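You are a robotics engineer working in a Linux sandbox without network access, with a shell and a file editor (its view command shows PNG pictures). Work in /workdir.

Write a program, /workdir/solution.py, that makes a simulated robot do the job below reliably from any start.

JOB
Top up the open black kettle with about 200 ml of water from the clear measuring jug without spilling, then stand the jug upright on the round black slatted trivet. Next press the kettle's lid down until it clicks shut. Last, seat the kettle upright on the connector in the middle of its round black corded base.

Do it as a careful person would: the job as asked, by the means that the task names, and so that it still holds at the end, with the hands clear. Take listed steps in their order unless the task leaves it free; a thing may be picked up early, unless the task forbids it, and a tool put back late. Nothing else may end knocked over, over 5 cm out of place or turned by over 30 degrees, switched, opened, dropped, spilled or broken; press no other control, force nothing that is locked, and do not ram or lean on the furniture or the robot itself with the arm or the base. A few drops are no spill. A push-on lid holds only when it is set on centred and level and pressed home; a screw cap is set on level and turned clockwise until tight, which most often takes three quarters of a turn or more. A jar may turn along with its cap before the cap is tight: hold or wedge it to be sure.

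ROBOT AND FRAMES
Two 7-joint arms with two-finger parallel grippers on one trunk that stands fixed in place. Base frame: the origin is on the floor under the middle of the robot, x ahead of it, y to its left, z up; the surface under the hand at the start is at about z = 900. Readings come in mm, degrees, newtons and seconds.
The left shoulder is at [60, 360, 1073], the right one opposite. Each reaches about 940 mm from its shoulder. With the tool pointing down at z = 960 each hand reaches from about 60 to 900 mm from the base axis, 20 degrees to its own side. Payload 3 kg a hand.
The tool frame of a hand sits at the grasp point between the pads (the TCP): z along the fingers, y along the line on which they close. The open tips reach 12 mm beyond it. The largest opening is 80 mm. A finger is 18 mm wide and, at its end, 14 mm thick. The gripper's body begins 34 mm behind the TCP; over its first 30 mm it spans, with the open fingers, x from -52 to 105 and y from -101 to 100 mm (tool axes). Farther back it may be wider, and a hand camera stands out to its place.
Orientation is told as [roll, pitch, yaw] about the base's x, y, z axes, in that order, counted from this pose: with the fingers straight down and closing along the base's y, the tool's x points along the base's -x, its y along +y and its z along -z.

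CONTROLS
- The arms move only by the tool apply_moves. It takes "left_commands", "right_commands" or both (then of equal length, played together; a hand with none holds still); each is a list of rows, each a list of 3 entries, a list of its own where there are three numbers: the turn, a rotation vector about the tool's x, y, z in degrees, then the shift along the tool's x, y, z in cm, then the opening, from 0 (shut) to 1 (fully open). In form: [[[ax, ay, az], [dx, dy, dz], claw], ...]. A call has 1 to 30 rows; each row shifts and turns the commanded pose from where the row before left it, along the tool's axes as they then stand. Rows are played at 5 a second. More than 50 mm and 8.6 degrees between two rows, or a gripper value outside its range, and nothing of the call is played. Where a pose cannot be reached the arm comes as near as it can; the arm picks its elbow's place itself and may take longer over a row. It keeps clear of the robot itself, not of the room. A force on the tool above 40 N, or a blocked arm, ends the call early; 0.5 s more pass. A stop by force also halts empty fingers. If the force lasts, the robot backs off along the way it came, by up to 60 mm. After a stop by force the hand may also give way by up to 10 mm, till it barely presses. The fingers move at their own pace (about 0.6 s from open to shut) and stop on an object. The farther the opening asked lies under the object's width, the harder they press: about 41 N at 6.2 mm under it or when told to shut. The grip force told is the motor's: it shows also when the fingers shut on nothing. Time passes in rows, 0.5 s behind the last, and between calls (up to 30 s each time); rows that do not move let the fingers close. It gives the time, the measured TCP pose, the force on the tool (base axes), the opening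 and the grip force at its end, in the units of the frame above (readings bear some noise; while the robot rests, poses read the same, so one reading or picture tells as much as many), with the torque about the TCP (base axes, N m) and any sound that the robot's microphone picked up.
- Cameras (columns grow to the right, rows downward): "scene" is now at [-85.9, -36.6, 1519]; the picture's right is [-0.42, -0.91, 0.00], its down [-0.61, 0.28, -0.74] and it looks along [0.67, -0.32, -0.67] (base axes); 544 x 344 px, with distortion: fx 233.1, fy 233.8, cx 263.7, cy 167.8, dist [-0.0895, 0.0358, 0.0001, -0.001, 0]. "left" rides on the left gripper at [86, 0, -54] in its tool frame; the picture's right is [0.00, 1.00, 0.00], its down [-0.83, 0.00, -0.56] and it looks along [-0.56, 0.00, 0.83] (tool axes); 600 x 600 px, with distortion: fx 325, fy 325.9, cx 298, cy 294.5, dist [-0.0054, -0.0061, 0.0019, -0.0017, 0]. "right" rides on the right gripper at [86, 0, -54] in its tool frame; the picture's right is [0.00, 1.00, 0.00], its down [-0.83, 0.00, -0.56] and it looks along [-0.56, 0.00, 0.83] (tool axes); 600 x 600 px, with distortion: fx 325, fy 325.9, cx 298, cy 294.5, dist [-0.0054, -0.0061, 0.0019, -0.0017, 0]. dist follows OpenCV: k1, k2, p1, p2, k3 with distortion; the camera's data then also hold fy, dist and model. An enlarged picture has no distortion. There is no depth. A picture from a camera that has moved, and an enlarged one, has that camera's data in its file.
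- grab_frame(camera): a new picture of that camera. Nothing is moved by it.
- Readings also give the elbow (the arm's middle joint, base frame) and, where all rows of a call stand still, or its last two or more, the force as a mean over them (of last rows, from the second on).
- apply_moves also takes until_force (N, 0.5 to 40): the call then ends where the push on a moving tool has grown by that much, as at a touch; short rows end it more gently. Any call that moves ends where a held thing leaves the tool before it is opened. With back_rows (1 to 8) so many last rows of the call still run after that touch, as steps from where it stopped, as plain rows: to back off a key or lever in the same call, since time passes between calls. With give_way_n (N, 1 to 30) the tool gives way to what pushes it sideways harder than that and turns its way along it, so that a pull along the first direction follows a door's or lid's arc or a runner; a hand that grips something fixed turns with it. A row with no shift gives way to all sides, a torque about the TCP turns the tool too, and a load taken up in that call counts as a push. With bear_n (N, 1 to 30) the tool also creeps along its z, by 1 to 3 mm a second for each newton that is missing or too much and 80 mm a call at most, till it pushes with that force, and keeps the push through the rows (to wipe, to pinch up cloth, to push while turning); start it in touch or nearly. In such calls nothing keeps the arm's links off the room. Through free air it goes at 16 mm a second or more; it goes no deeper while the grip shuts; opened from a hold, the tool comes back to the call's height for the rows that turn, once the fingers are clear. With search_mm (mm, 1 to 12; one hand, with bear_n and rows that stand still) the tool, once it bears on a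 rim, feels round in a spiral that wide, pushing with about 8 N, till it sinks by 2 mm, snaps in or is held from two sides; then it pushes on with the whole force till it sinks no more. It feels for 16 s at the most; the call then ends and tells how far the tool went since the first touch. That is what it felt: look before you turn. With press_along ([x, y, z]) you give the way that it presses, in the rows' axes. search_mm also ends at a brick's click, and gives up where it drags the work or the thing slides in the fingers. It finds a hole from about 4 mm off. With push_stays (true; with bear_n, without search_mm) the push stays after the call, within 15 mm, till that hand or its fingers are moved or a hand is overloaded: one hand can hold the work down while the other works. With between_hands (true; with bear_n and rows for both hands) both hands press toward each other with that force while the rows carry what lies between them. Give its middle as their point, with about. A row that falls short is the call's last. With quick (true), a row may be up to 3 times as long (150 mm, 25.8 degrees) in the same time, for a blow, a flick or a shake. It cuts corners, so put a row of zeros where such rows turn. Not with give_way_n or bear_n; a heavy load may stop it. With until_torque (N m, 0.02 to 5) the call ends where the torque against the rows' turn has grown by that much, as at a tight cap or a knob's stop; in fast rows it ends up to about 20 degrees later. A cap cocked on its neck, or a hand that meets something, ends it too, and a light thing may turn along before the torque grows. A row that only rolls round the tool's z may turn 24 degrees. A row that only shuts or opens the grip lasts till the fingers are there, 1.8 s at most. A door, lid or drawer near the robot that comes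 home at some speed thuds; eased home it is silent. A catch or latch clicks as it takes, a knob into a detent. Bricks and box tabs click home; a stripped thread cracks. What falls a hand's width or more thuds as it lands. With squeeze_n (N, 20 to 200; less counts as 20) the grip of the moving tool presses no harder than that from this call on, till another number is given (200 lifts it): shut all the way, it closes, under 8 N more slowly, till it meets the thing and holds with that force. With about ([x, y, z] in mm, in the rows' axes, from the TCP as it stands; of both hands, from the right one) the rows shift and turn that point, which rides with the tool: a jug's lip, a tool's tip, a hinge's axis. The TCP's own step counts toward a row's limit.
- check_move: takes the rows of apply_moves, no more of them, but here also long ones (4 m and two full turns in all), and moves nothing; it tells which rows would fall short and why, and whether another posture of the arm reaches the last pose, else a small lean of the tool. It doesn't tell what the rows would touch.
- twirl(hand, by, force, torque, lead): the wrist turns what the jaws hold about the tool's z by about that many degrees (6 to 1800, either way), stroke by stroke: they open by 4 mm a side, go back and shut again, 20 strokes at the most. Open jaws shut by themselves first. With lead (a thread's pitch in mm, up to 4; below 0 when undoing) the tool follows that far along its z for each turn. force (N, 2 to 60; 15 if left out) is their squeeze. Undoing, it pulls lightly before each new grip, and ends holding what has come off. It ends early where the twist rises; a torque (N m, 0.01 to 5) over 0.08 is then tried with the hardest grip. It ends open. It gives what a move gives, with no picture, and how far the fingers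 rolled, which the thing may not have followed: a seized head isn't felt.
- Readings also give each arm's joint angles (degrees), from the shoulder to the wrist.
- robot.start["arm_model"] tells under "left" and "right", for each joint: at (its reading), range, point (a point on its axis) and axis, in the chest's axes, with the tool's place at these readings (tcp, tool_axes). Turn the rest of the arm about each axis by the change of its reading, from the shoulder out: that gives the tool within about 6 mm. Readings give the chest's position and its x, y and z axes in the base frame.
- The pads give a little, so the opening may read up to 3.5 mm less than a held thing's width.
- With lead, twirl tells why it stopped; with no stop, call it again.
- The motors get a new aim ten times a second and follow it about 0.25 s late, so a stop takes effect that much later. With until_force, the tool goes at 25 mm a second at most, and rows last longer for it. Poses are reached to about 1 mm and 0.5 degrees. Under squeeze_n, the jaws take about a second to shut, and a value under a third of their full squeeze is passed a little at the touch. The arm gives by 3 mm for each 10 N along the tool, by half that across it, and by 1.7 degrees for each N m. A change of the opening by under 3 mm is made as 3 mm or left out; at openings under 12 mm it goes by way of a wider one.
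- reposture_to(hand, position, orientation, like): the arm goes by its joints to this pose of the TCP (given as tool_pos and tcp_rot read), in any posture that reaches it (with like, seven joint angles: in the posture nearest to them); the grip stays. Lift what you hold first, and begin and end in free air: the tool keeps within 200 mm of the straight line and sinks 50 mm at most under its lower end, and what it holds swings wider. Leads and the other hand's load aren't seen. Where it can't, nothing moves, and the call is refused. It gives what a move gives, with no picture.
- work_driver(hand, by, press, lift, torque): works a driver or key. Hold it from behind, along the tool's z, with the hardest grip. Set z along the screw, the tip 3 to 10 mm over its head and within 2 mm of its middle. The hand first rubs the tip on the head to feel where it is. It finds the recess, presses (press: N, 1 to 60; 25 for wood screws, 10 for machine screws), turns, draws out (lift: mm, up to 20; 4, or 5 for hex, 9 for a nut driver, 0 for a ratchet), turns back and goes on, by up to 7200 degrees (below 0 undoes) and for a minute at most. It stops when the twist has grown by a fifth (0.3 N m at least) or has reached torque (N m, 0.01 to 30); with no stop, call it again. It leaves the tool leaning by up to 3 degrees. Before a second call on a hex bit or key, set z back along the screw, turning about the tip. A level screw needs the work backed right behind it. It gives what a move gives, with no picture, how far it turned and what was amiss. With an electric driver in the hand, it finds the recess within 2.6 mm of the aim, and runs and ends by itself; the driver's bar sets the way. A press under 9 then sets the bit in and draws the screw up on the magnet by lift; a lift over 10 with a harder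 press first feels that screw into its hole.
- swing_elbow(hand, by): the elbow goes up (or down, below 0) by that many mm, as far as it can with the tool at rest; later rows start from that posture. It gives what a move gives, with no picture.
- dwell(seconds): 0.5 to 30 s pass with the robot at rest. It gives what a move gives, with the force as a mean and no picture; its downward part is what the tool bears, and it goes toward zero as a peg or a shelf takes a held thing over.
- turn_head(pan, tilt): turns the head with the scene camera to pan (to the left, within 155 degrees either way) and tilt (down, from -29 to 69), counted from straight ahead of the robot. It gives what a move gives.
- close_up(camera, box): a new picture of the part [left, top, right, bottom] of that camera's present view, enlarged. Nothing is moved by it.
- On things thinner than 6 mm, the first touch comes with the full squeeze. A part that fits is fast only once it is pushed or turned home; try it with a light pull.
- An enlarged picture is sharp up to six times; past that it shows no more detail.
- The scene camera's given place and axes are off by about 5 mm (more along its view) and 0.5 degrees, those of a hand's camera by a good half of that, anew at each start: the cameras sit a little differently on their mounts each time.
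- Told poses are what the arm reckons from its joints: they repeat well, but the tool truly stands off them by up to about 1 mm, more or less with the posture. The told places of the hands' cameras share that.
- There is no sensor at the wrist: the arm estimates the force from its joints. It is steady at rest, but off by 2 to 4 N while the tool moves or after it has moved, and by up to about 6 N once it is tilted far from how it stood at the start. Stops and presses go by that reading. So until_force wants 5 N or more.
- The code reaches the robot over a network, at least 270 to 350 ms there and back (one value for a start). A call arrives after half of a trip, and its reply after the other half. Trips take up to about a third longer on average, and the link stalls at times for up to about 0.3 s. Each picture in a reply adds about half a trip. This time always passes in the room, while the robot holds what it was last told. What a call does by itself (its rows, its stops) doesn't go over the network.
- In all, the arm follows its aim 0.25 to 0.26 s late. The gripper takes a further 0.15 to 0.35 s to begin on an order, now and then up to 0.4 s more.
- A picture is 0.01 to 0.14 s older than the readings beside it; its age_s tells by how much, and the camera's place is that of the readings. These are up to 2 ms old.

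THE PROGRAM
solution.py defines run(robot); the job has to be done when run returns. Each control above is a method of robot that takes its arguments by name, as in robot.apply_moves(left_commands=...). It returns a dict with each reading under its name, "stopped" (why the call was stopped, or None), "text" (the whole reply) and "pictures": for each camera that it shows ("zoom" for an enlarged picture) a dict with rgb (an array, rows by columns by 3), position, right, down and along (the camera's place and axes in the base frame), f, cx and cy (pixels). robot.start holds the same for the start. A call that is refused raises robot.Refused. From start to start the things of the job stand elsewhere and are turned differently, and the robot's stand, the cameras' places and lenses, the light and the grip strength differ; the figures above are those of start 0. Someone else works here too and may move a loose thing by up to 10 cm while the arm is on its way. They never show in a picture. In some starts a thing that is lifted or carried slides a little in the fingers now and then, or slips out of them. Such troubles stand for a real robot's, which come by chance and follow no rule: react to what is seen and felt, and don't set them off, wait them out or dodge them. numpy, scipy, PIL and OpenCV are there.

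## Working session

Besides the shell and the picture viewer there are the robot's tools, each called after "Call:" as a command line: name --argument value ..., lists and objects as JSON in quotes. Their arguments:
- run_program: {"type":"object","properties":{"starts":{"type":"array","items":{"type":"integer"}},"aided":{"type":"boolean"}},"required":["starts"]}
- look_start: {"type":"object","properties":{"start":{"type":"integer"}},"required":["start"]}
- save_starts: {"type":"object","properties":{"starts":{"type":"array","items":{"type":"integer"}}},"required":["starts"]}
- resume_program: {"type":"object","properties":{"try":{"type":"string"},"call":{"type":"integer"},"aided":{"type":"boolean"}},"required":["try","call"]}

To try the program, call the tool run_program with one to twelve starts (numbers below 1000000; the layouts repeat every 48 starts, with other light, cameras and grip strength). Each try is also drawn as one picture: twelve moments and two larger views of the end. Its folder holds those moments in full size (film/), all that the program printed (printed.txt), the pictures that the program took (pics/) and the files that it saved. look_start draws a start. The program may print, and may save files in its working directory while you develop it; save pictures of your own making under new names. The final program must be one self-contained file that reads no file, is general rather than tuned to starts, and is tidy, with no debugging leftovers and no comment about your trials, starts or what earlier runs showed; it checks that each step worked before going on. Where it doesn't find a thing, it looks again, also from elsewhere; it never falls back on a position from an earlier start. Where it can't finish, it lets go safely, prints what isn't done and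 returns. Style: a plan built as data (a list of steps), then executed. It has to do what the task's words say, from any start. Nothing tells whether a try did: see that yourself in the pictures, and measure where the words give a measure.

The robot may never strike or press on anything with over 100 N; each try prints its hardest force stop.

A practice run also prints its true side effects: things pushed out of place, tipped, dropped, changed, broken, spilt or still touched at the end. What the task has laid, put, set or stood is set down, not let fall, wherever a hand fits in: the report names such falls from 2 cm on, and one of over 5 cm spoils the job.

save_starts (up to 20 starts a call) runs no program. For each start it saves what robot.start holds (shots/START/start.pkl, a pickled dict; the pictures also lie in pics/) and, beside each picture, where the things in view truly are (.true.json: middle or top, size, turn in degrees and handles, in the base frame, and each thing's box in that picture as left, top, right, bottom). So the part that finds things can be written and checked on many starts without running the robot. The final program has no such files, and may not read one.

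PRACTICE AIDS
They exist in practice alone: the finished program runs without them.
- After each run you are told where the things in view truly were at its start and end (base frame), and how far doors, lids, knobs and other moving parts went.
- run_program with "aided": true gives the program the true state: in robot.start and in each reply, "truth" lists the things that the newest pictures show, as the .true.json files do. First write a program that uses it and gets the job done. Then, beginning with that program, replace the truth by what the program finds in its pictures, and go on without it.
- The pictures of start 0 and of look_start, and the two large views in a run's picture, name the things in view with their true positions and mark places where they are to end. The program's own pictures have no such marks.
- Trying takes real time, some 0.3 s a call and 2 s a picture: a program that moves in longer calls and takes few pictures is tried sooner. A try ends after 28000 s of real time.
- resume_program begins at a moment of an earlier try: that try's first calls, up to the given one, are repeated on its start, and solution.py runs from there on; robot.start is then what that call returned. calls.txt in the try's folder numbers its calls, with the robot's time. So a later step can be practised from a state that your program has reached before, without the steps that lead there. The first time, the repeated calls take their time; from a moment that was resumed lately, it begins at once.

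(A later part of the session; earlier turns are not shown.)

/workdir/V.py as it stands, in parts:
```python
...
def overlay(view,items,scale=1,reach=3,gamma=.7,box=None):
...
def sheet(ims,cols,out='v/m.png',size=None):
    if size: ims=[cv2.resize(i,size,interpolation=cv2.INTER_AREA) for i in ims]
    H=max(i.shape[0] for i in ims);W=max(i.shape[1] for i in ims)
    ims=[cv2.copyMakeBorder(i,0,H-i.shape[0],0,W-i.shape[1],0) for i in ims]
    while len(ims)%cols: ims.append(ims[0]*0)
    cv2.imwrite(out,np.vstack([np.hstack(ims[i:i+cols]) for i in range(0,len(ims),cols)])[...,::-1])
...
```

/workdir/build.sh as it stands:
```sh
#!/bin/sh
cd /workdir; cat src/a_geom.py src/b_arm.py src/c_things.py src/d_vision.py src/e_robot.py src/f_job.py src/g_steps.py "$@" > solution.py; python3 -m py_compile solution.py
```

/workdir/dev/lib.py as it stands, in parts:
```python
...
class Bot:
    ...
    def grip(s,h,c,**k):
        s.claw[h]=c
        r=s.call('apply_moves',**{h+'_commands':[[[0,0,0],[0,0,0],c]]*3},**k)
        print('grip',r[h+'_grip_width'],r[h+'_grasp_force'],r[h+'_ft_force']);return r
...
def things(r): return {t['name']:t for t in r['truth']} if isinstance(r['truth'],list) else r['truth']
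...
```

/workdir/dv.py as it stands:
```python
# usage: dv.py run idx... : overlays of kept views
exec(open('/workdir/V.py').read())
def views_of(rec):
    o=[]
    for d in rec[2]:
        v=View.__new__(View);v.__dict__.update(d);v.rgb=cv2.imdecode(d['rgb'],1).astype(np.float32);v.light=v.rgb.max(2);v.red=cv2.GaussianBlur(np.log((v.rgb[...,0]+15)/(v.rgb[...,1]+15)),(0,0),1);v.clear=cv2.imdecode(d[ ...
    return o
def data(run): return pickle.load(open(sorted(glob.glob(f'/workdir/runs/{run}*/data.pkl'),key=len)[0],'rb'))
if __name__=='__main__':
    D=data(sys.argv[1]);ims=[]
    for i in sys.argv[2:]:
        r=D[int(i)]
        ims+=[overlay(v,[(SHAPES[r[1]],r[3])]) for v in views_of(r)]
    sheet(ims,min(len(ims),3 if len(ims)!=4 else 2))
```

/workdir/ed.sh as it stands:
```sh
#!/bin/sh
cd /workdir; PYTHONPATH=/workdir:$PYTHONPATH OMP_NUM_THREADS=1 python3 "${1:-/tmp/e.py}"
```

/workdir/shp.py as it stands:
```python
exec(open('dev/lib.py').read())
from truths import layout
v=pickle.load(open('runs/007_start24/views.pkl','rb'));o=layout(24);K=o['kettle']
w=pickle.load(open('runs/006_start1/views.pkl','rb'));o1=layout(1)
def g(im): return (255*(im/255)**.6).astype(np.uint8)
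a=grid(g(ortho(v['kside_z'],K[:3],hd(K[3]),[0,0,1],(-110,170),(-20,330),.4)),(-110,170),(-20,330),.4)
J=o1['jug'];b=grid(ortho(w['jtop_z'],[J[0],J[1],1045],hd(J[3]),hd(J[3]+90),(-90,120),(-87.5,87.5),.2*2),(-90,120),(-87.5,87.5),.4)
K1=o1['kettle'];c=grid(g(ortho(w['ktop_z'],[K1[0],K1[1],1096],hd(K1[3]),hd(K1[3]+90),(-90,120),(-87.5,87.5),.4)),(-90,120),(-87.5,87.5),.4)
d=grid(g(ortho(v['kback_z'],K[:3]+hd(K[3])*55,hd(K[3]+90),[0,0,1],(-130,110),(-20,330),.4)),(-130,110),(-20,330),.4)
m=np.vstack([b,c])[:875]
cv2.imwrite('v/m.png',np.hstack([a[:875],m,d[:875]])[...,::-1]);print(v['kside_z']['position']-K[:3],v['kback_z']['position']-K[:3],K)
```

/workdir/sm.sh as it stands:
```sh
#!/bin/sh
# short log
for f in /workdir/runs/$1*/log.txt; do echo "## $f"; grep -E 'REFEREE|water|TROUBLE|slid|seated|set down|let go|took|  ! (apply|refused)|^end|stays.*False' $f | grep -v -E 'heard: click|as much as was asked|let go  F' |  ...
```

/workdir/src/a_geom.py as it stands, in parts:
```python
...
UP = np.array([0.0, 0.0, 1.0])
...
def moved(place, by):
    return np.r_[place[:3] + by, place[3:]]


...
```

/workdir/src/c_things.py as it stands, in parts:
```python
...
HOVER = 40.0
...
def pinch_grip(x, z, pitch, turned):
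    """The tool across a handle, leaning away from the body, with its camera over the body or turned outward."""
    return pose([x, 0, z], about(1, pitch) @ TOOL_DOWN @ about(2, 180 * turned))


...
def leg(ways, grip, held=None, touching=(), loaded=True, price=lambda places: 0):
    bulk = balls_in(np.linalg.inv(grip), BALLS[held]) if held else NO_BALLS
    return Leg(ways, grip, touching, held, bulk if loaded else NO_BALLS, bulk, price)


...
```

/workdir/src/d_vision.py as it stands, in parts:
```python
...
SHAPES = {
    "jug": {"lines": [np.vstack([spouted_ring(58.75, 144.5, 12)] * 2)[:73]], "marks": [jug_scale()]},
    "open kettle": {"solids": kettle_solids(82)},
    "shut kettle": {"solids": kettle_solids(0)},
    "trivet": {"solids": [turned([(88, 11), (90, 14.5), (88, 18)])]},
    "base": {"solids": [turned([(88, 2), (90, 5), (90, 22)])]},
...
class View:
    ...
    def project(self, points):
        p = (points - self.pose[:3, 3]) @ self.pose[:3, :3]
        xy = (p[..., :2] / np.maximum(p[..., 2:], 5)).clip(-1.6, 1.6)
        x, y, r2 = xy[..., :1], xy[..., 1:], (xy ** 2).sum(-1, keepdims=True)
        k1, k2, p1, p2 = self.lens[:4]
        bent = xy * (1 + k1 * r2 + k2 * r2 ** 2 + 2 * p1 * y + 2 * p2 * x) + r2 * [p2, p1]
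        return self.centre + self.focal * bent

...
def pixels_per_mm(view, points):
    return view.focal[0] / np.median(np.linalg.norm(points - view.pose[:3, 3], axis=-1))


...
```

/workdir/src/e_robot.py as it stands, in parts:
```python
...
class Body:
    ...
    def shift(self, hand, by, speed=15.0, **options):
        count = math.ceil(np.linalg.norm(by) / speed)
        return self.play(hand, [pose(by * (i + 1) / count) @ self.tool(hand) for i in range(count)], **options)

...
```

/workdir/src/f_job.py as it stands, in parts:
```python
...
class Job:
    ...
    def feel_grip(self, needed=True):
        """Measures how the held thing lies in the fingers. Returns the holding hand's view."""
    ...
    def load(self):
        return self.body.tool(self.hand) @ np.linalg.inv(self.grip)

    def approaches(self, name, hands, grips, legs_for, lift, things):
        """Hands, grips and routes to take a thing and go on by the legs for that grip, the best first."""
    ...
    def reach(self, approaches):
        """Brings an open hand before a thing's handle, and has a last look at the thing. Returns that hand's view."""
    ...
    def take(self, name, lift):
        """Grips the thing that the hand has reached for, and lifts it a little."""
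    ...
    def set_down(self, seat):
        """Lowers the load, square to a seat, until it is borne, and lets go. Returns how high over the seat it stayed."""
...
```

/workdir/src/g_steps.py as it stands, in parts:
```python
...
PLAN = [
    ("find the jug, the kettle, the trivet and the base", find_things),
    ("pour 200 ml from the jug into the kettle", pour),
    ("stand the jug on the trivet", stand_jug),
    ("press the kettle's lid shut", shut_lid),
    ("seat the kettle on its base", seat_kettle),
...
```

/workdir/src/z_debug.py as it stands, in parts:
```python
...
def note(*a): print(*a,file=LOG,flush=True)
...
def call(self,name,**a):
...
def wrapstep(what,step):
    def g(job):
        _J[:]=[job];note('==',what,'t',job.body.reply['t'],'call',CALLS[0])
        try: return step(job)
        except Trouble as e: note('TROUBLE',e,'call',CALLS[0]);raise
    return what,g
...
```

```bash
cd /workdir; grep -v '^     #' runs/033*start128/log.txt | cut -c1-190 | sed 's/true None//' | tr -s ' '| head -42
```

```text
== find the jug, the kettle, the trivet and the base t 0.0 call 0
 search hob [ 450.9 -349.5 0. ] 0.75 214 | [ 554.6 -349.2 0. ] 0.53 193 err 
 search open kettle [259.9 84.6 15.9] 0.85 315 | [255.6 107.4 5.1] 0.47 309 err 
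 search jug [ 317.8 -199.9 -10.5] 0.94 133 | [ 506.6 -201.2 140. ] 0.40 119 err 
 search trivet [ 584.4 -181.8 -0. ] 1.00 136 | [649.2 229.2 0. ] 0.83 123 err 
 search base [655.1 234.9 901.5 0.8] 1.00 124 | [655.1 234.9 901.5 0.8] 1.00 124 err 
== pour 200 ml from the jug into the kettle t 3.5 call 4
 arranged ['jug', 'kettle'] 3.3s ('jug', 'right', [77.0, 0.0, 129.0], [-0.3, 0.0, -1.0], 'ease 8.7 cost 3.7', [558.0, -156.0, 965.0, 136.0, 0.0])
 search jug [ 317.5 -200.3 -11.8] 0.94 192 | [285.7 -86.3 136.1] 0.40 58 err 
 confirmed jug [ 317.5 -200.3 900. -10.5 -0. ] 
 water 279 0.40 in 170..600
 took jug 21.6 21.2 F [0.1, -1.0, -4.9]
 in_hand jug [ 352.5 -207.1 909.8 -10.4 11.5] roll 0.1 0.96 moved [ 9.3 0. -17.3 0. -11.5 -0. ] 
 watch left kettle [ 336. 284. 1165.] 20.7s
 still open kettle 0.82 328 by 2.0
 stays kettle True [259.9 84.6 15.9] 
 ! apply_moves stopped in row 11 (right hand): the held thing left the tool; the commanded pose is now the measured one ['heard: thud']
TROUBLE the right hand was stopped: stopped in row 11 (right hand): the held thing left the tool; the commanded pose is now the measured one call 16
 let go [ 353.7 -207.1 1047. -10.4 11.6] F [0.1, -0.2, -2.2] call 16
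 search open kettle [259.8 84.7 15.9] 0.85 312 | [259.6 84.4 64.7] 0.49 274 err 
 search jug [ 437.6 -296.1 68.1] 0.13 93 | [ 360.9 -237. 71.5] 0.12 114 err 
 search jug [ 386.2 -351.4 -29.7] 0.89 70 | [ 592.2 -494. 160.3] 0.77 30 err 
 search trivet [ 584.3 -181.6 0. ] 1.00 136 | [ 549.3 -274.5 -0. ] 0.32 140 err 
 search base [654.5 234.9 902.3 0.8] 1.00 124 | [657.9 242.8 904.9 6.3] 0.79 118 err 
== pour 200 ml from the jug into the kettle t 67.7 call 23
 ! posture off [ -0.8 -4.1 22.7 105.3 21.7 109.6 -102.2] [ 9.6 0.2 -9. -0. -0.6 -0.3 0.6]
 ! posture off [ -7.4 -1.8 27.5 115.8 25.9 103.6 -146.9] [ 16. 0.3 -15.8 -0.1 -0.3 -0.1 0.3]
 watch right kettle [ 340. -41. 1233.] 16.3s
 search open kettle [260.8 83.9 16.5] 0.75 679 | [ 262. 84.4 -172.5] 0.41 690 err 
 confirmed kettle [260.8 83.9 900. 16.5 -0. ] 
 took kettle 24.0 21.3 F [-0.3, -1.7, -7.0]
 advanced [459.9 50.5 902.5 96.3 -0. ] [ 3. -26. 11. 151. 62. 56. -108.] w 24.0
 let go [459.7 50.5 902.6 96.2 -0.2] F [-3.7, -0.6, 0.7] call 37
 watch left kettle [ 479. 164. 1254.] 12.5s
 search open kettle [452. 52.5 92.9] 0.79 305 | [ 429.5 29.7 -175.4] 0.51 247 err 
 slid ('kettle', 'left', [115.0, 0.0, 168.0], [-0.7, 0.0, -0.7], 'ease 15.9 cost 2.1', [456.0, 92.0, 942.0, 96.0, 0.0]) to [460. 50. 900. 95.8 0. ] is [452. 52.5 900. 92.9 0. ]
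 arranged ['jug', 'kettle'] 509.1s ('jug', 'right', [77.0, 0.0, 129.0], [-0.3, 0.0, -1.0], 'ease 8.7 cost 2.4', [586.0, -219.0, 965.0, -87.0, 0.0])
 search jug [ 385.4 -351.6 -28.1] 0.91 193 | [ 308.1 -440.7 -162.9] 0.30 76 err 
 confirmed jug [ 385.4 -351.6 900. -29.2 -0. ] 
 took jug 21.9 21.0 F [0.5, -0.9, -3.6]
 in_hand jug [ 418.6 -369.2 911.2 -29.3 13. ] roll 0.2 0.85 moved [ 6.6 -0. -15. -0. -13. 0. ] 
 watch left kettle [ 517. 244. 1180.] 27.5s
```

View /workdir/runs/033_start128/film.png

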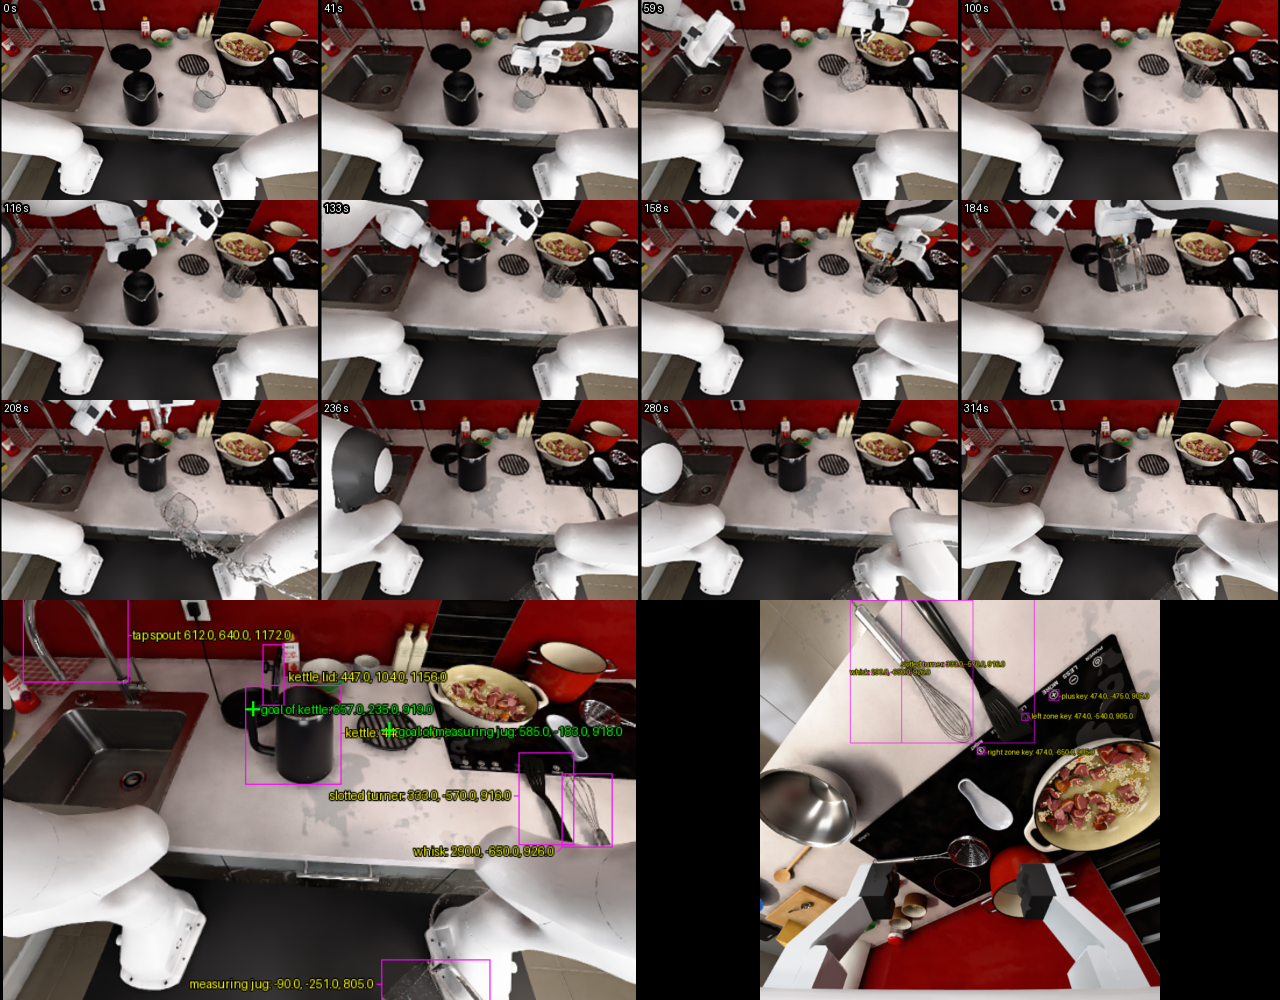

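```bash
cd /workdir && for f in runs/029*/log.txt runs/030*/log.txt runs/033*/log.txt; do echo -n "$(echo $f | cut -d/ -f2 | cut -c10-) "; grep -E 'water|took jug|in_hand jug|left the tool; the commanded pose is now the measured one \[' $f | python3 -c "
import sys,re
o=[];last=None
for l in sys.stdin:
    if 'water' in l and 'in 170' in l: o.append('fill '+l.split()[1])
    elif 'took' in l:
        o.append('| w%s F%s'%tuple(l.split()[2:4]));last=None
    elif 'in_hand' in l:
        v=[float(x) for x in re.findall(r'-?\d+\.?\d*',l.split('moved')[1].split(']')[0])];v=(round(v[0]),round(v[2]),round(v[4]))
        if last is None or max(abs(a-b) for a,b in zip(v,last))>3: o.append('%d,%d,%d'%v);last=v
    elif 'left the' in l: o.append('DROP')
print(' '.join(o))"; done
```

```text
49 fill 267 | w22.0 F43.9 0,0,1
54 fill 283 | w21.8 F40.4 0,1,-9
60 | w21.8 F36.5 fill 275 | w21.8 F36.0 2,-2,-1 1,1,-7
68 fill 261 | w21.8 F28.1 0,0,-4 0,0,-8
87 fill 269 | w21.8 F32.8 0,0,-7 0,0,-14
92 | w22.0 F26.1 fill 279 | w21.9 F26.7 0,-1,-8
110 | w21.8 F37.6 fill 269 | w21.8 F38.4 1,0,-1 1,0,-5
111 fill 297 | w22.0 F28.9 1,2,-13
112 fill 265 | w22.0 F19.2 2,0,-16
114 fill 238 | w21.9 F28.9 0,0,-1 1,0,-6
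117 fill 281 DROP | w21.8 F38.0 0,1,-6
118 fill 258 | w21.9 F42.2 0,0,0
119 fill 244 | w22.0 F34.2 0,0,-1 -1,1,-7
121 fill 256 | w22.0 F23.5 1,0,-18 2,1,-24 3,0,-28
123 fill 271 | w21.9 F41.4 0,0,0
124 fill 267 | w22.0 F42.3 0,0,0
126 fill 279 | w21.8 F33.9 1,0,-1 1,0,-8
127 fill 248 | w21.8 F28.6 0,1,-8
128 fill 279 | w21.6 F21.2 9,-17,-12 DROP | w21.9 F21.0 7,-15,-13 7,-18,-38 7,-20,-34 DROP
131 fill 275 | w21.8 F33.6 0,1,-1
132 | w21.8 F44.0 fill 289 | w21.8 F44.2 0,-2,2 -1,0,-2
134 fill 291 | w21.8 F35.8 1,1,-11
137 | w21.8 F38.4 fill 271 | w21.8 F38.1 0,-2,0
138 fill 269 | w21.8 F37.4 2,-1,-3 2,2,-7
139 fill 256 | w21.8 F34.1 0,0,-1 -1,0,-5
141 fill 271 | w21.8 F43.1 0,0,0 0,2,-5
142 | w21.8 F44.2 fill 258 | w21.8 F43.9 0,0,0 1,0,-4
143 | w21.8 F42.0 fill 281 | w21.8 F41.9 0,-2,-1
165 fill 275 | w21.9 F39.9 0,0,0
169 fill 263 | w21.9 F27.2 0,2,-15
```

```bash
cd /workdir && grep -A1 -E 'in_hand jug|confirmed jug|search jug' runs/033*start128/log.txt | cut -c1-130 | tr -s ' ' | grep -v '^--' | paste - - | grep in_hand | cut -c1-170; sed -n '8,17p;45,62p' runs/033_start128/calls.txt | cut -c1-150; grep -v '^     #' runs/033*start128/log.txt | cut -c1-150 | sed 's/true None//' | tr -s ' '| sed -n '42,54p'
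```

```text
 in_hand jug [ 352.5 -207.1 909.8 -10.4 11.5] roll 0.1 0.96 moved [ 9.3 0. -17.3 0. -11.5 -0. ] true None	 #6 call 12
 in_hand jug [ 418.6 -369.2 911.2 -29.3 13. ] roll 0.2 0.85 moved [ 6.6 -0. -15. -0. -13. 0. ] true None	 #16 call 48
 in_hand jug [ 232.1 -37.9 1102. -161.9 44.8] roll -0.2 0.79 moved [ 7.3 -0. -18.5 0. -37.9 0. ] true None	 #19 call 56
 in_hand jug [ 285.7 -23. 1103.7 -161.8 44.3] roll -0.0 0.68 moved [ 7.1 -0. -19.4 0. -38.4 0. ] true None	 #20 call 58
 in_hand jug [ 296.9 -18.1 1102.3 -162.1 45.2] roll -0.1 0.72 moved [ 7.1 -0. -19.5 0. -33.5 0. ] true None	 #21 call 60
8 37.9 s grab_frame
9 41.4 s apply_moves
10 43.2 s apply_moves
11 46.1 s apply_moves
12 46.4 s grab_frame
13 52.4 s reposture_to
14 54.4 s reposture_to
15 54.7 s grab_frame
16 58.7 s apply_moves
17 60.5 s apply_moves
45 148.5 s apply_moves
46 150.3 s apply_moves
47 152.9 s apply_moves
48 153.2 s grab_frame
49 158.1 s reposture_to
50 158.4 s grab_frame
51 165.8 s apply_moves
52 172.1 s apply_moves
53 178.3 s apply_moves
54 184.5 s apply_moves
55 184.8 s grab_frame
56 185.4 s grab_frame
57 192.1 s apply_moves
58 192.4 s grab_frame
59 197.8 s apply_moves
60 198.1 s grab_frame
61 205.0 s apply_moves
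62 208.3 s apply_moves
 watch left kettle [ 517. 244. 1180.] 27.5s
 still open kettle 0.88 349 by 0.6
 stays kettle True [452. 52.5 92.9] 
 advanced [ 294.5 -17.7 1103.7 -162. 19.9] [ 40. -33. 14. 123. 4. 83. -146.] w 21.6
 still open kettle 0.87 350 by 0.5
 stays kettle True [452. 52.5 92.9] 
 in_hand jug [ 232.1 -37.9 1102. -161.9 44.8] roll -0.2 0.79 moved [ 7.3 -0. -18.5 0. -37.9 0. ] 
 in_hand jug [ 285.7 -23. 1103.7 -161.8 44.3] roll -0.0 0.68 moved [ 7.1 -0. -19.4 0. -38.4 0. ] 
 in_hand jug [ 296.9 -18.1 1102.3 -162.1 45.2] roll -0.1 0.72 moved [ 7.1 -0. -19.5 0. -33.5 0. ] 
 ! apply_moves stopped in row 14 (right hand): the held thing left the tool; the commanded pose is now the measured one ['heard: thud']
TROUBLE the right hand was stopped: stopped in row 14 (right hand): the held thing left the tool; the commanded pose is now the measured one call 62
 let go [ 281.8 -23.4 1133.5 -161.2 66.8] F [-1.2, -0.1, -1.6] call 62
 ! apply_moves None ['heard: thud']
```

```bash
cd /workdir && cat > /tmp/s.py <<'EOF'
import sys;sys.argv=['x']
exec(open('/workdir/dv.py').read().split("if __name__")[0])
ims=[]
for run,idx in(('033_start128',(6,16,19)),('030_start121',(6,)),('030_start112',(6,)),('033_start131',(6,))):
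    D=data(run)
    for i in idx:
        r=D[i];ims+=[overlay(v,[(SHAPES[r[1]],r[3])]) for v in views_of(r)]
sheet(ims,3,size=(480,480))
EOF
./ed.sh /tmp/s.py
```

```text
(no output)
```

View /workdir/v/m.png

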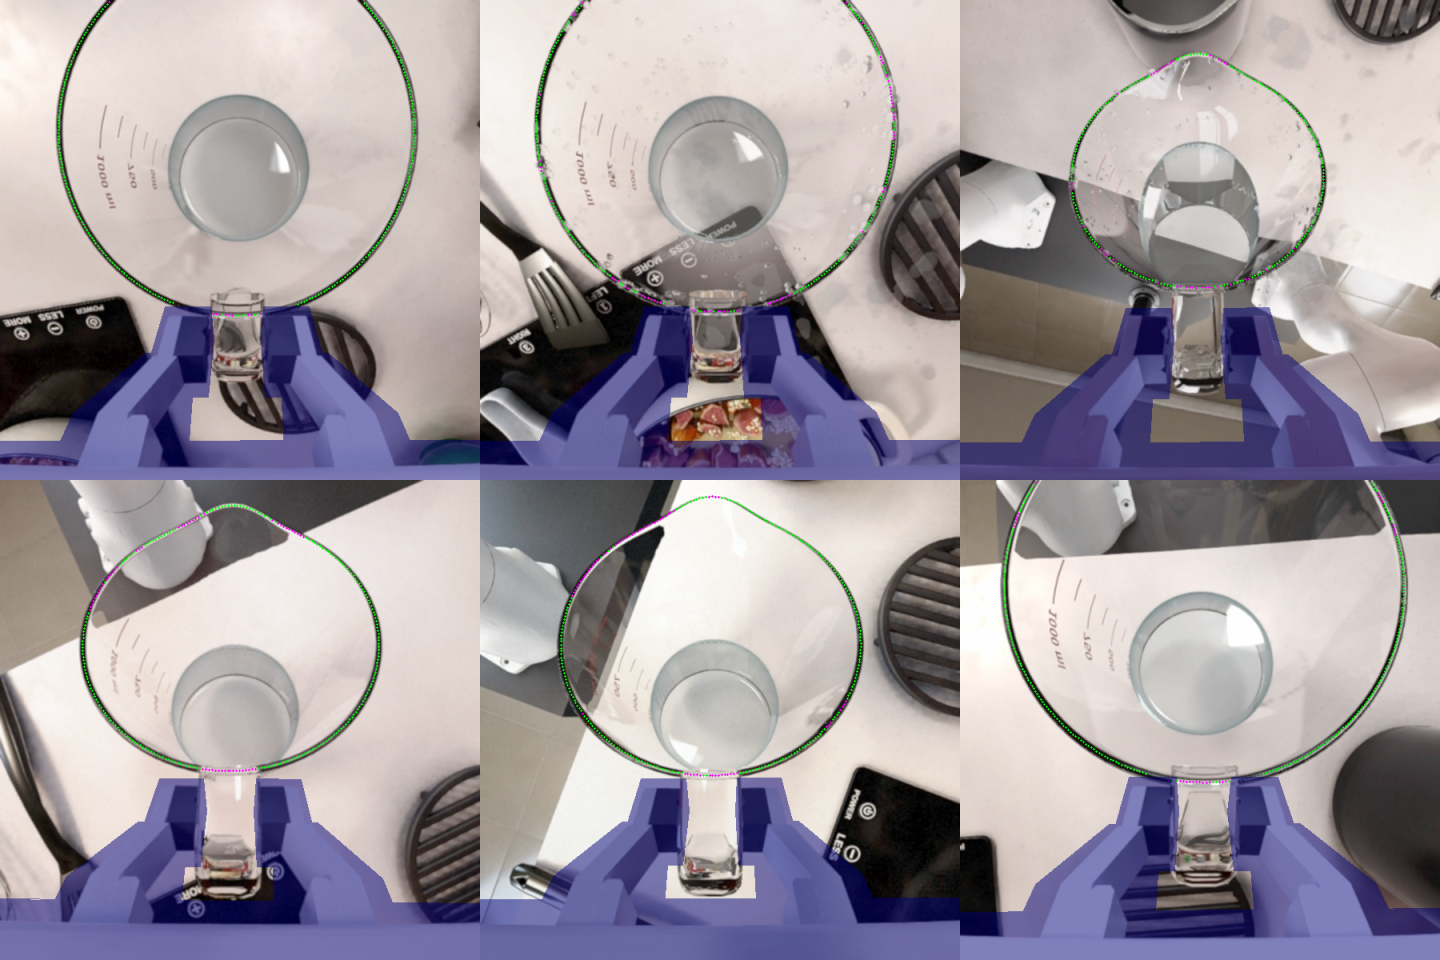

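```bash
cd /workdir && cat src/x2.py; for f in runs/02[89]*/log.txt runs/030*/log.txt runs/033*/log.txt; do echo -n "$(echo $f | cut -d/ -f2 | cut -c10-):$(grep -m1 "arranged \['jug', 'kettle'\]" $f | grep -o '\[-0\.[0-9], -\?0.0' | cut -c5):$(grep 'took jug' $f | tail -1| awk '{print $4}') "; done; echo; grep -n -i -E 'handle' shp.py | head -5; python3 - <<'EOF'
import json
T=json.load(open('/workdir/shots/0/pics/000_scene.true.json'))
for t in T['things']:
    if 'jug' in t['name']: print({k:v for k,v in t.items() if k!='box'})
EOF
ls v | head -50
```

```text
import pickle
np.set_printoptions(suppress=True,precision=1,linewidth=200)
def true_things(r):
    T={t['name']:t for t in r['truth']};o={}
    for n,k,off in(('jug','measuring jug',15.5),('kettle','kettle',31.5)):
        if k in T: o[n]=pose_at(np.r_[np.array(T[k]['centre'][:2])-off*heading(T[k]['yaw'])[:2],T[k]['foot_top_z'][0],T[k]['yaw'],0])
    for n,k in(('trivet','trivet'),('base','kettle base')):
        if k in T: o[n]=pose(np.r_[T[k].get('top',T[k].get('centre'))[:2],900])
    return o
def run(robot):
    b=Body(robot);T=true_things(robot.start);out={'truth':robot.start['truth'],'start':robot.start['pictures']}
    def room(h): 
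        a,t=arm_balls(OTHER[h],b.joints(OTHER[h]));return Room(h,room_posts(T,True),room_blocks(np.array({0:[504,-450,900],1:[554,-350,900]}[int(abs(T['jug'][1,3]+437)>5)])),np.vstack([a,balls_in(t,HAND_BALLS)]))
    def snap(k,c): out[k]=b.call('grab_frame',camera=c)['pictures'][c];out[k]['width']=b.width(c) if c!='scene' else 0;out[k]['tool']=b.tool(c) if c!='scene' else 0;out[k]['q']=(b.joints('left'),b.joints('right'));out[k]['hand']=c
    for h,n,z,d in(('right','jug',80,280),('left','kettle',150,380)):
        q0=b.joints(h)
        for slope,turns in((25,[-60]),(25,[60]),(35,[0]),(50,[120]),(50,[-120]),(55,[180]),(60,[0]),(88,range(0,360,45))):
            q=room(h).lookout(b.joints(h),n,T[n][:3,3]+z*UP,[d],[slope],turns)
            if q is None: print('none',n,slope,turns);continue
            t=b.reply['t']
            try: b.take_posture(room(h),q)
            except Trouble as e: print(e);continue
            snap((n,slope,turns[0]),h)
        b.take_posture(room(h),q0)
    pickle.dump(out,open('data.pkl','wb'))
1:: 17:3:22.8 26:6:26.8 34:3:26.1 49:3:43.9 54:6:40.4 60:3:36.0 68:6:28.1 87:3:32.8 92:6:26.7 110:3:38.4 111:6:28.9 112:6:19.2 114:3:28.9 117:6:38.0 118:6:42.2 119:3:34.2 121:6:23.5 123:3:41.4 124:3:42.3 126:6:33.9 127:6:28.6 128:3:21.0 131:6:33.6 132:6:44.2 134:6:35.8 137:6:38.1 138:6:37.4 139:6:34.1 141:3:43.1 142:6:43.9 143:6:41.9 165:6:39.9 169:6:27.2 
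{'name': 'measuring jug', 'centre': [377.0, -452.0, 972.0], 'size': [173.0, 120.0, 145.0], 'yaw': -107.0, 'tilt': 0, 'foot_top_z': [900.0, 1045.0], 'handles': [[353.0, -529.0, 980.0]]}
a.png
b.png
m.png
m2.png
```

```bash
cd /workdir && grep -h 'in_hand jug' runs/028*start17/log.txt runs/028*start34/log.txt | sed 's/.*moved//' | cut -c1-45 | tr -s ' ' | tr '\n' ' '; cat > src/x3.py <<'EOF'

def trial(job):
    for x,z,pitch in VARIANTS:
        g=pinch_grip(x,z,pitch,False);note('---- variant',x,z,pitch)
        ap=job.approaches('jug',['right','left'],[g],lambda grip:[leg(lambda p:[[moved(p,20*UP)]],grip,'jug')],HOVER,job.things)
        if not ap: note('none');continue
        job.reach(ap);job.take('jug',HOVER);job.feel_grip()
        d=np.linalg.inv(job.grip@np.linalg.inv(job.taken))
        if np.linalg.norm(job.grip[:3,3]-job.taken[:3,3])<8:
            job.body.shift(job.hand,35*UP);job.body.call('dwell',seconds=15);job.feel_grip()
        job.set_down(job.things['jug'])
VARIANTS=[(77,129,35),(77,129,15),(80,124,15),(86,123,15),(84,124,35),(73,127,15),(77,129,15)]
PLAN[1:]=[wrapstep('trial',trial),('x',lambda j:0)]
EOF
./build.sh src/z_debug.py src/x3.py
```

```text
 [ 1.1 -0. 0.8 0. -11.2 0. ] true [  [ 0.8 0. 0.6 -0. -15.1 -0. ] true [  [ 1.2 -0. -0. 0. -15. -0. ] true [  [ 1.4 0. -0.1 -0. -14.8 -0. ] true [  [ 1.4 0. -0.4 -0. -14.4 0. ] true [  [ 1.6 0. -0.3 -0. -14.3 0. ] true [  [ 0.7 0. 0.3 -0. -15.2 0. ] true [  [ 1.1 0. 1.4 -0. -16.3 0. ] true [  [ 1.1 0. 1.3 -0. -16.4 0. ] true [  [ 0. 0. 0. 0. -15.1 0. ] true [  [ 1.9 -0. -2.1 -0. -14.7 0. ] true [  [ -0. 0. -0.2 0. -16.9 0. ] true [  [ -0.2 0. 0.5 -0. -17.1 -0. ] true [  [ -0.4 0. 1.1 0. -17.6 0. ] true [  [ -0.3 0. 0.7 0. -17.3 -0. ] true [  [ 0.2 0. -1.1 -0. -18.6 0. ] true [  [ 0.6 0. -1.6 -0. -18.7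 0. ] true [  [ 0.8 0. -1.8 -0. -18.7 0. ] true [ 
```

Call:
run_program --starts '[128]' --aided true

```text
start 128: the program ran to its end; ended at 390 s after 128 calls; force stops 0; side effects: none; picture: runs/034_start128/film.png
truly, at the start (base frame, mm): measuring jug middle [332.0, -204.0, 972.0], turned -11.0 degrees; kettle middle [291.0, 92.0, 998.0], turned 16.0 degrees; trivet top [585.0, -183.0, 918.0], turned 11.0 degrees; kettle lid middle [312.0, 98.0, 1156.0], turned to 81.8 degrees (shut 0.0, open 82.0); kettle base top [657.0, 235.0, 917.0], turned -2.0 degrees
truly, at the end (base frame, mm): measuring jug middle [330.0, -203.0, 972.0], turned -13.0 degrees; kettle middle [291.0, 92.0, 998.0], turned 16.0 degrees; trivet top [585.0, -183.0, 918.0], turned 11.0 degrees; kettle lid middle [312.0, 98.0, 1156.0], turned to 81.8 degrees (shut 0.0, open 82.0); kettle base top [657.0, 235.0, 917.0], turned -2.0 degrees; trivet middle [585.0, -183.0, 909.0], turned 11.0 degrees; hob power key middle [474.0, -390.0, 905.0], slid to -0.0 (shut 0.0, open 2.0); minus key middle [474.0, -435.0, 905.0], slid to -0.0 (shut 0.0, open 2.0); kettle switch middle [341.0, 6.0, 922.0], turned to 0.0 degrees (shut 0.0, open 14.0); plus key middle [474.0, -475.0, 905.0], slid to -0.0 (shut 0.0, open 2.0); duck piece middle [634.0, -443.0, 924.0], turned -90.0 degrees; duck piece middle [656.0, -441.0, 920.0], turned -90.0 degrees; duck piece middle [695.0, -395.0, 925.0], turned -90.0 degrees; top drawer unit drawer middle [490.0, -50.0, 777.0], slid to 0.0 (shut 0.0, open 635.0); duck piece middle [671.0, -432.0, 920.0], turned -90.0 degrees; duck piece middle [651.0, -504.0, 919.0], turned -90.0 degrees
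truly, parts that move: kettle lid turns from 0 (shut) to 82 (open) degrees: 81.8 at the start, 81.8 to 81.8 on the way, 81.8 at the end; hob power key slides from 0 (shut) to 2 (open) mm: -0 at the start, -0 to -0 on the way, -0 at the end; minus key slides from 0 (shut) to 2 (open) mm: -0 at the start, -0 to -0 on the way, -0 at the end; plus key slides from 0 (shut) to 2 (open) mm: -0 at the start, -0 to -0 on the way, -0 at the end; left zone key slides from 0 (shut) to 2 (open) mm: -0 at the start, -0 to -0 on the way, -0 at the end; kettle switch turns from 0 (shut) to 14 (open) degrees: 0 at the start, 0 to 0 on the way, 0 at the end; top drawer unit drawer slides from 0 (shut) to 635 (open) mm: 0 at the start, 0 to 0 on the way, 0 at the end
Done.
```

```bash
cd /workdir; grep -E 'variant|took|in_hand|TROUBLE|none|  !' runs/034*start128/log.txt | cut -c1-170 | tr -s ' '
```

```text
---- variant 77 129 35
 took jug 21.9 20.1 F [-0.1, -1.2, -5.9]
 in_hand jug [ 364.5 -209.6 922.1 -10.3 19.3] roll -0.1 0.82 moved [ 1.6 -0. 0.8 0. -19.2 0. ] true [ 339.7 -205.3 898. -10. 19. ]
 in_hand jug [ 366.1 -209.1 956.8 -10.4 19.7] roll -0.0 0.79 moved [ 2.2 0. 0.6 -0. -19.6 0. ] true [ 340.8 -204. 932. -11. 20. ]
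 in_hand jug [ 366.1 -209.1 956.7 -10.4 19.6] roll -0.0 0.81 moved [ 2.3 0. 0.4 -0. -19.5 0. ] true [ 340.8 -204. 932. -11. 20. ]
 in_hand jug [ 347.1 -205.6 910.7 -10.4 12.2] roll 0.1 0.79 moved [ 3.7 -0. 0.3 0. -32. 0. ] true [ 331.7 -203.3 894. -10. 13. ]
 ! apply_moves stopped in row 12 (right hand): the force on the tool changed by as much as was asked; the commanded pose now lies on the row's line, as far along as the
---- variant 77 129 15
 took jug 21.9 20.6 F [0.0, -0.4, -6.1]
 in_hand jug [ 358.2 -206.9 921.8 -10.9 17.4] roll 0.2 0.93 moved [ 1.1 -0. -0.6 -0. -17.3 -0. ] true [ 336.8 -203. 899. -11. 18. ]
 in_hand jug [ 363.6 -207.9 955.7 -10.9 19.6] roll 0.2 0.90 moved [ 1.1 0. -1.1 -0. -19.5 -0. ] true [ 339.8 -203. 930. -11. 20. ]
 in_hand jug [ 363.9 -207.9 955.7 -10.9 19.7] roll 0.2 0.90 moved [ 1. 0. -1. -0. -19.6 0. ] true [ 339.8 -203. 930. -11. 20. ]
 in_hand jug [ 352.4 -205.2 912.4 -11. 14.4] roll 0.2 0.81 moved [ 1.3 -0. -1. 0. -34.7 0. ] true [ 333.8 -202. 894. -11. 14. ]
 ! apply_moves stopped in row 11 (right hand): the force on the tool changed by as much as was asked; the commanded pose now lies on the row's line, as far along as the
---- variant 80 124 15
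 took jug 21.6 20.7 F [0.4, -0.7, -4.2]
 in_hand jug [ 350.4 -206.2 908.7 -10.2 10.2] roll 0.2 0.94 moved [ 12.1 -0. -19.7 0. -10.2 -0. ] true [ 336.7 -203.3 896. -10. 9. ]
 in_hand jug [ 350.7 -206.3 908.7 -10.2 10.4] roll 0.2 0.95 moved [ 12. -0. -19.5 0. -10.4 0. ] true [ 336.7 -203.3 896. -10. 9. ]
 in_hand jug [ 347.9 -206.7 911.2 -10.3 12.7] roll -0.4 0.90 moved [ 14. -0. -18.8 0. -22.8 0. ] true [ 331.8 -203. 894. -11. 13. ]
 ! apply_moves stopped in row 12 (right hand): the force on the tool changed by as much as was asked; the commanded pose now lies on the row's line, as far along as the
---- variant 86 123 15
 took jug 21.9 21.2 F [1.0, -1.1, -5.1]
 in_hand jug [ 359.2 -209.9 916.1 -10.5 19. ] roll -0.3 0.98 moved [ 0.1 0. -2.1 -0. -18.7 0. ] true [ 335.8 -204. 892. -11. 19. ]
 in_hand jug [ 378.1 -212.4 946.3 -11.2 26.2] roll 0.1 0.95 moved [ 0.8 -0. -3.4 -0. -26.2 -0. ] true [ 345.8 -206. 914. -11. 27. ]
 in_hand jug [ 377.7 -212.3 946. -11.2 25.9] roll 0.1 0.95 moved [ 0.9 0. -3.8 -0. -25.9 0. ] true [ 345.8 -206. 914. -11. 27. ]
 in_hand jug [ 345.4 -206.4 910.3 -11. 11.7] roll 0.1 0.77 moved [ 2.4 0. -4.5 0. -38. -0. ] true [ 330.8 -203. 895. -11. 12. ]
 ! apply_moves stopped in row 12 (right hand): the force on the tool changed by as much as was asked; the commanded pose now lies on the row's line, as far along as the
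---- variant 84 124 35
 took jug 21.9 21.5 F [1.2, -1.8, -4.6]
 in_hand jug [ 369.4 -210.8 918.8 -11.7 22.6] roll 0.3 0.83 moved [ 2.7 -0. 1.2 -0. -22.6 0. ] true [ 340.8 -204.8 890. -12. 23. ]
 in_hand jug [ 410.1 -219.1 951.5 -11.8 38.3] roll 0.3 0.90 moved [ 3.7 0. 1.5 0. -38.4 0. ] true [ 363.8 -209.8 907. -12. 39. ]
 in_hand jug [ 410.1 -219.1 951.6 -11.8 38.3] roll 0.3 0.91 moved [ 3.6 -0. 1.5 0. -38.4 0. ] true [ 363.8 -209.8 907. -12. 39. ]
 in_hand jug [ 350. -207.6 912.4 -11.9 14.4] roll 0.1 0.73 moved [ 3.4 -0. 4.9 0. -53.6 0. ] true [ 331.8 -203.8 894. -12. 15. ]
 ! apply_moves stopped in row 12 (right hand): the force on the tool changed by as much as was asked; the commanded pose now lies on the row's line, as far along as the
---- variant 73 127 15
 took jug 21.9 21.4 F [1.1, -0.9, -6.4]
 in_hand jug [ 360.3 -210.6 923.8 -12.3 19.8] roll -0.2 0.90 moved [ 1.8 0. 0.5 0. -19.6 0. ] true [ 335.8 -204.8 899. -12. 20. ]
 in_hand jug [ 363.4 -211.4 958.1 -12.3 21.4] roll -0.2 0.93 moved [ 0.9 0. 1.3 -0. -21.3 -0. ] true [ 336.8 -205.8 931. -12. 21. ]
 in_hand jug [ 362.8 -211.3 957.7 -12.3 20.9] roll -0.2 0.91 moved [ 1.4 -0. 0.7 -0. -20.8 0. ] true [ 336.8 -205.8 931. -12. 21. ]
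 in_hand jug [ 320.3 -201.7 920.6 -12.2 3.2] roll -0.1 0.87 moved [ 1.7 0. 0.7 -0. -23.9 -0. ] true [ 316.8 -200.8 915. -12. 4. ]
 ! apply_moves stopped in row 12 (right hand): the force on the tool changed by as much as was asked; the commanded pose now lies on the row's line, as far along as the
---- variant 77 129 15
 took jug 21.9 21.1 F [-1.1, -0.4, -6.4]
 in_hand jug [ 357.4 -209.6 921.2 -12.9 17.9] roll 0.1 0.97 moved [ 1.7 -0. -1.2 -0. -17.7 -0. ] true [ 334.9 -204.5 898. -13. 18. ]
 in_hand jug [ 362.1 -211. 955.3 -12.9 19.8] roll 0.1 0.91 moved [ 2.1 -0. -1.4 -0. -19.7 0. ] true [ 337.9 -205.5 930. -13. 20. ]
 in_hand jug [ 362.2 -211.1 955.2 -12.9 19.9] roll 0.1 0.89 moved [ 2.1 -0. -1.4 -0. -19.8 0. ] true [ 337.9 -205.5 929. -13. 20. ]
 in_hand jug [ 343. -207. 910.8 -12.9 12.4] roll -0.2 0.84 moved [ 2.3 -0. -1.8 -0. -32.3 -0. ] true [ 327.9 -203.5 895. -13. 12. ]
 ! apply_moves stopped in row 12 (right hand): the force on the tool changed by as much as was asked; the commanded pose now lies on the row's line, as far along as the
```

```bash
cd /workdir && grep -v '^     #' runs/033*start132/log.txt | sed -n '/== seat/,$p' | cut -c1-150 | sed 's/true None//;s/ err $//' | grep -v 'posture off' | tr -s ' '| head -48; ./sm.sh 033 | grep -E '##|seated|set down' | sed 's/true None None//;s/.*runs.033_//;s/.log.txt//' | tr -s ' ' | tr '\n' ' ' | sed 's/start/\nstart/g'
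```

```text
== seat the kettle on its base t 252.9 call 87
 watch left base [ 731. 394. 1144.] 6.4s
 search base [846.3 357.9 900.4 1.7] 0.80 135 | [859. 383.3 899.5 2.1] 0.40 128
 arranged ['kettle'] 1.0s ('kettle', 'left', [81.0, 0.0, 179.0], [-0.4, -0.9, -0.0], 'ease 13.4 cost 0.5', [823.0, 302.0, 910.0, 181.0, 0.0])
 watch right kettle [ 424. 14. 1255.] 5.4s
 search shut kettle [402.2 124.5 169.5] 0.75 436 | [402.8 124.3 37.9] 0.50 413
 confirmed kettle [402.2 124.5 900. 169.4 0. ] 
 took kettle 24.4 44.1 F [-1.9, -1.5, -10.5]
 in_hand kettle [408.4 124.8 942.9 170.1 -1.8] roll 0.3 0.87 moved [-1.3 -1.4 0. 0.3 0.9 0.7] 
 watch right base [ 653. -56. 1200.] 8.8s
 still base 0.58 60 by 1.2
 stays base True [844.3 355.6 -0.1] 
 advanced [ 843.2 358.4 950.1 -177.7 0.4] [ 34. 28. -22. 97. -85. 78. 32.] w 24.1
 still base 0.83 36 by 2.1
 stays base True [844.3 355.6 -0.1] 
 in_hand kettle [ 848.5 359.8 952.3 -176.8 -1.1] roll -0.1 0.78 moved [-1.9 -0.7 0. 0.2 2.4 1.6] 
 in_hand kettle [ 847.7 359. 936. -176.6 3.8] roll 3.3 0.70 moved [ 0.9 0.2 -0.1 0.2 2.9 1.6] 
 ! apply_moves stopped in row 10 (left hand): the force on the tool changed by as much as was asked; the commanded pose now lies on the row's line, 
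 let go [ 848.1 355.3 918. -177.2 3.9] F [-7.8, -2.6, -7.4] call 119
 set down over 8.1
 search shut kettle [792.2 360. 44.8] 0.41 219 | [847.6 369.3 64.9] 0.38 248
 confirmed kettle [839.9 351.1 910.9 177.8 4.8] 
 seated [841.7 351.1 912.8 178.7 2.6] lean 4.8 0.53 209 base [844.3 355.6] None
TROUBLE the kettle does not sit in its base call 123
 search shut kettle [ 830. 341.4 -160.7] 0.74 127 | [828.7 341.5 179.1] 0.71 115
== seat the kettle on its base t 346.5 call 129
 arranged ['kettle'] 0.6s ('kettle', 'left', [81.0, 0.0, 179.0], [-0.4, -0.9, -0.0], 'ease 13.4 cost 0.2', [814.0, 306.0, 910.0, 172.0, 0.0])
 watch right kettle [ 796. 62. 1242.] 9.0s
 search shut kettle [ 854.4 368.9 -179.4] 0.39 396 | [849.5 376.9 40.3] 0.34 384
 confirmed kettle [839.7 349.8 911. 177.5 4.8] 
 took kettle 23.8 44.1 F [-4.7, -1.1, -10.0]
 in_hand kettle [ 852.6 369. 962.6 -174.3 -2. ] roll -1.9 0.57 moved [ 7.8 -1.2 -0.1 -1.7 6.5 8.3] 
 watch right base [ 770. -72. 1230.] 7.7s
 still base 0.88 42 by 1.0
 stays base True [844.3 355.6 -0.1] 
 advanced [ 846.3 357. 950.3 -174.4 -0.4] [ -16. 30. 40. 98. -106. 92. 26.] w 23.8
 still base 0.92 39 by 0.9
 stays base True [844.3 355.6 -0.1] 
 in_hand kettle [ 846.7 358. 950. -174.2 -0.1] roll 0.2 0.56 moved [ 6.7 -2.6 0.1 -1.5 6.3 8.5] 
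 in_hand kettle [ 817.3 358.3 924.6 -172.4 14.7] roll 3.4 0.41 moved [ 4.8 -3.8 -0.1 -0.7 -2.8 10.9] 
 ! apply_moves stopped in row 14 (left hand): the force on the tool changed by as much as was asked; the commanded pose now lies on the row's line, 
 let go [ 846.6 356.9 913.3 -172. 4.9] F [-5.6, -1.6, -7.3] call 154
 set down over 3.3
 search shut kettle [893.8 354.1 137.5] 0.36 592 | [865.2 364.5 63.8] 0.35 384
TROUBLE the kettle is not where it was call 158
 search shut kettle [ 859.9 355.7 -135.2] 0.75 126 | [ 839.4 334.5 -168.8] 0.70 114
== seat the kettle on its base t 423.1 call 167
 arranged ['kettle'] 0.6s ('kettle', 'left', [81.0, 0.0, 179.0], [-0.6, -0.8, -0.0], 'ease 13.4 cost 0.2', [825.0, 301.0, 910.0, -165.0, 0.0])

start128 
start131  set down over 0.5  set down over 0.5  seated [878.9 264.4 918.5 156.2 -0.3] lean 0.4 0.68 422 base [880.4 264.7]  
start132  set down over 1.2  set down over 8.1  seated [841.7 351.1 912.8 178.7 2.6] lean 4.8 0.53 209 base [844.3 355.6]   set down over 3.3 
start134  set down over 1.1  set down over -2.1  seated [699.8 237.6 918.7 172.4 -0.3] lean 0.3 0.67 430 base [700.8 238.2]  
start137  set down over 1.2  set down over 0.9  seated [900.1 339.6 918.3 178. 0.5] lean 0.6 0.79 278 base [905.5 342.7]  
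start138  set down over 1.8  set down over -2.7  seated [ 815.9 271. 923.7 -152. -0.9] lean 1.4 0.73 458 base [814.1 270.3]  
start139  set down over 1.5  set down over 0.4  seated [906. 293.1 919. 153.6 0.1] lean 0.3 0.73 350 base [907.7 293.6]  
start141  set down over 2.1  set down over 0.9  seated [ 905.6 256.4 920.1 -120.9 -0.5] lean 0.5 0.60 291 base [907.5 252.9]  
start142  set down over 0.9  set down over 4.8  seated [ 910.7 240.3 917.2 -159.1 -1.2] lean 1.2 0.70 447 base [910.7 241.4]  
start143  set down over -1.3  set down over 1.0  seated [ 725.3 216.6 918.9 -169.6 -0.1] lean 0.3 0.67 441 base [726.2 215.2]  
start165  set down over 1.1  set down over -1.4  seated [ 843.5 352.4 921.7 -141.2 -1.6] lean 1.6 0.72 400 base [843.6 351. ]  
start169  set down over -0.4  set down over 2.2  seated [894.8 325.8 920.1 172.9 -2.8] lean 2.9 0.75 334 base [891.4 323.1]  
```

```bash
cd /workdir && cat > /tmp/s.py <<'EOF'
import sys;sys.argv=['x']
exec(open('/workdir/dv.py').read().split("if __name__")[0])
ims=[]
def crop(v,c,r=130,S=380,items=()):
    u=v.project(np.array(c,float));k=r*pixels_per_mm(v,np.array([c],float));im=overlay(v,items,scale=2,gamma=.45)
    M=np.array([[S/(4*k),0,0],[0,S/(4*k),0]]);M[:,2]=S/2-2*u*M[0,0]
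    return cv2.warpAffine(im,M,(S,S),flags=cv2.INTER_CUBIC)
for run,c in(('033_start132',(848,358,915)),('033_start169',(891,323,915)),('033_start142',(910,242,915))):
    D=data(run)
    a=[r for r in D if r[:2]==('search','base') and len(r[2])==1][0];b=[r for r in D if r[:2]==('stays','base')][0];k=[r for r in D if r[:2]==('search','shut kettle') and len(r[2])==2 and math.dist(r[3][:2,3],c[:2])<90][0]
    ims+=[crop(views_of(a)[0],c,items=[(SHAPES['base'],a[3])]),crop(views_of(b)[0],c)]+[crop(v,np.array(c)+[0,0,30],150) for v in views_of(k)]
sheet(ims,4)
EOF
./ed.sh /tmp/s.py
```

```text
(no output)
```

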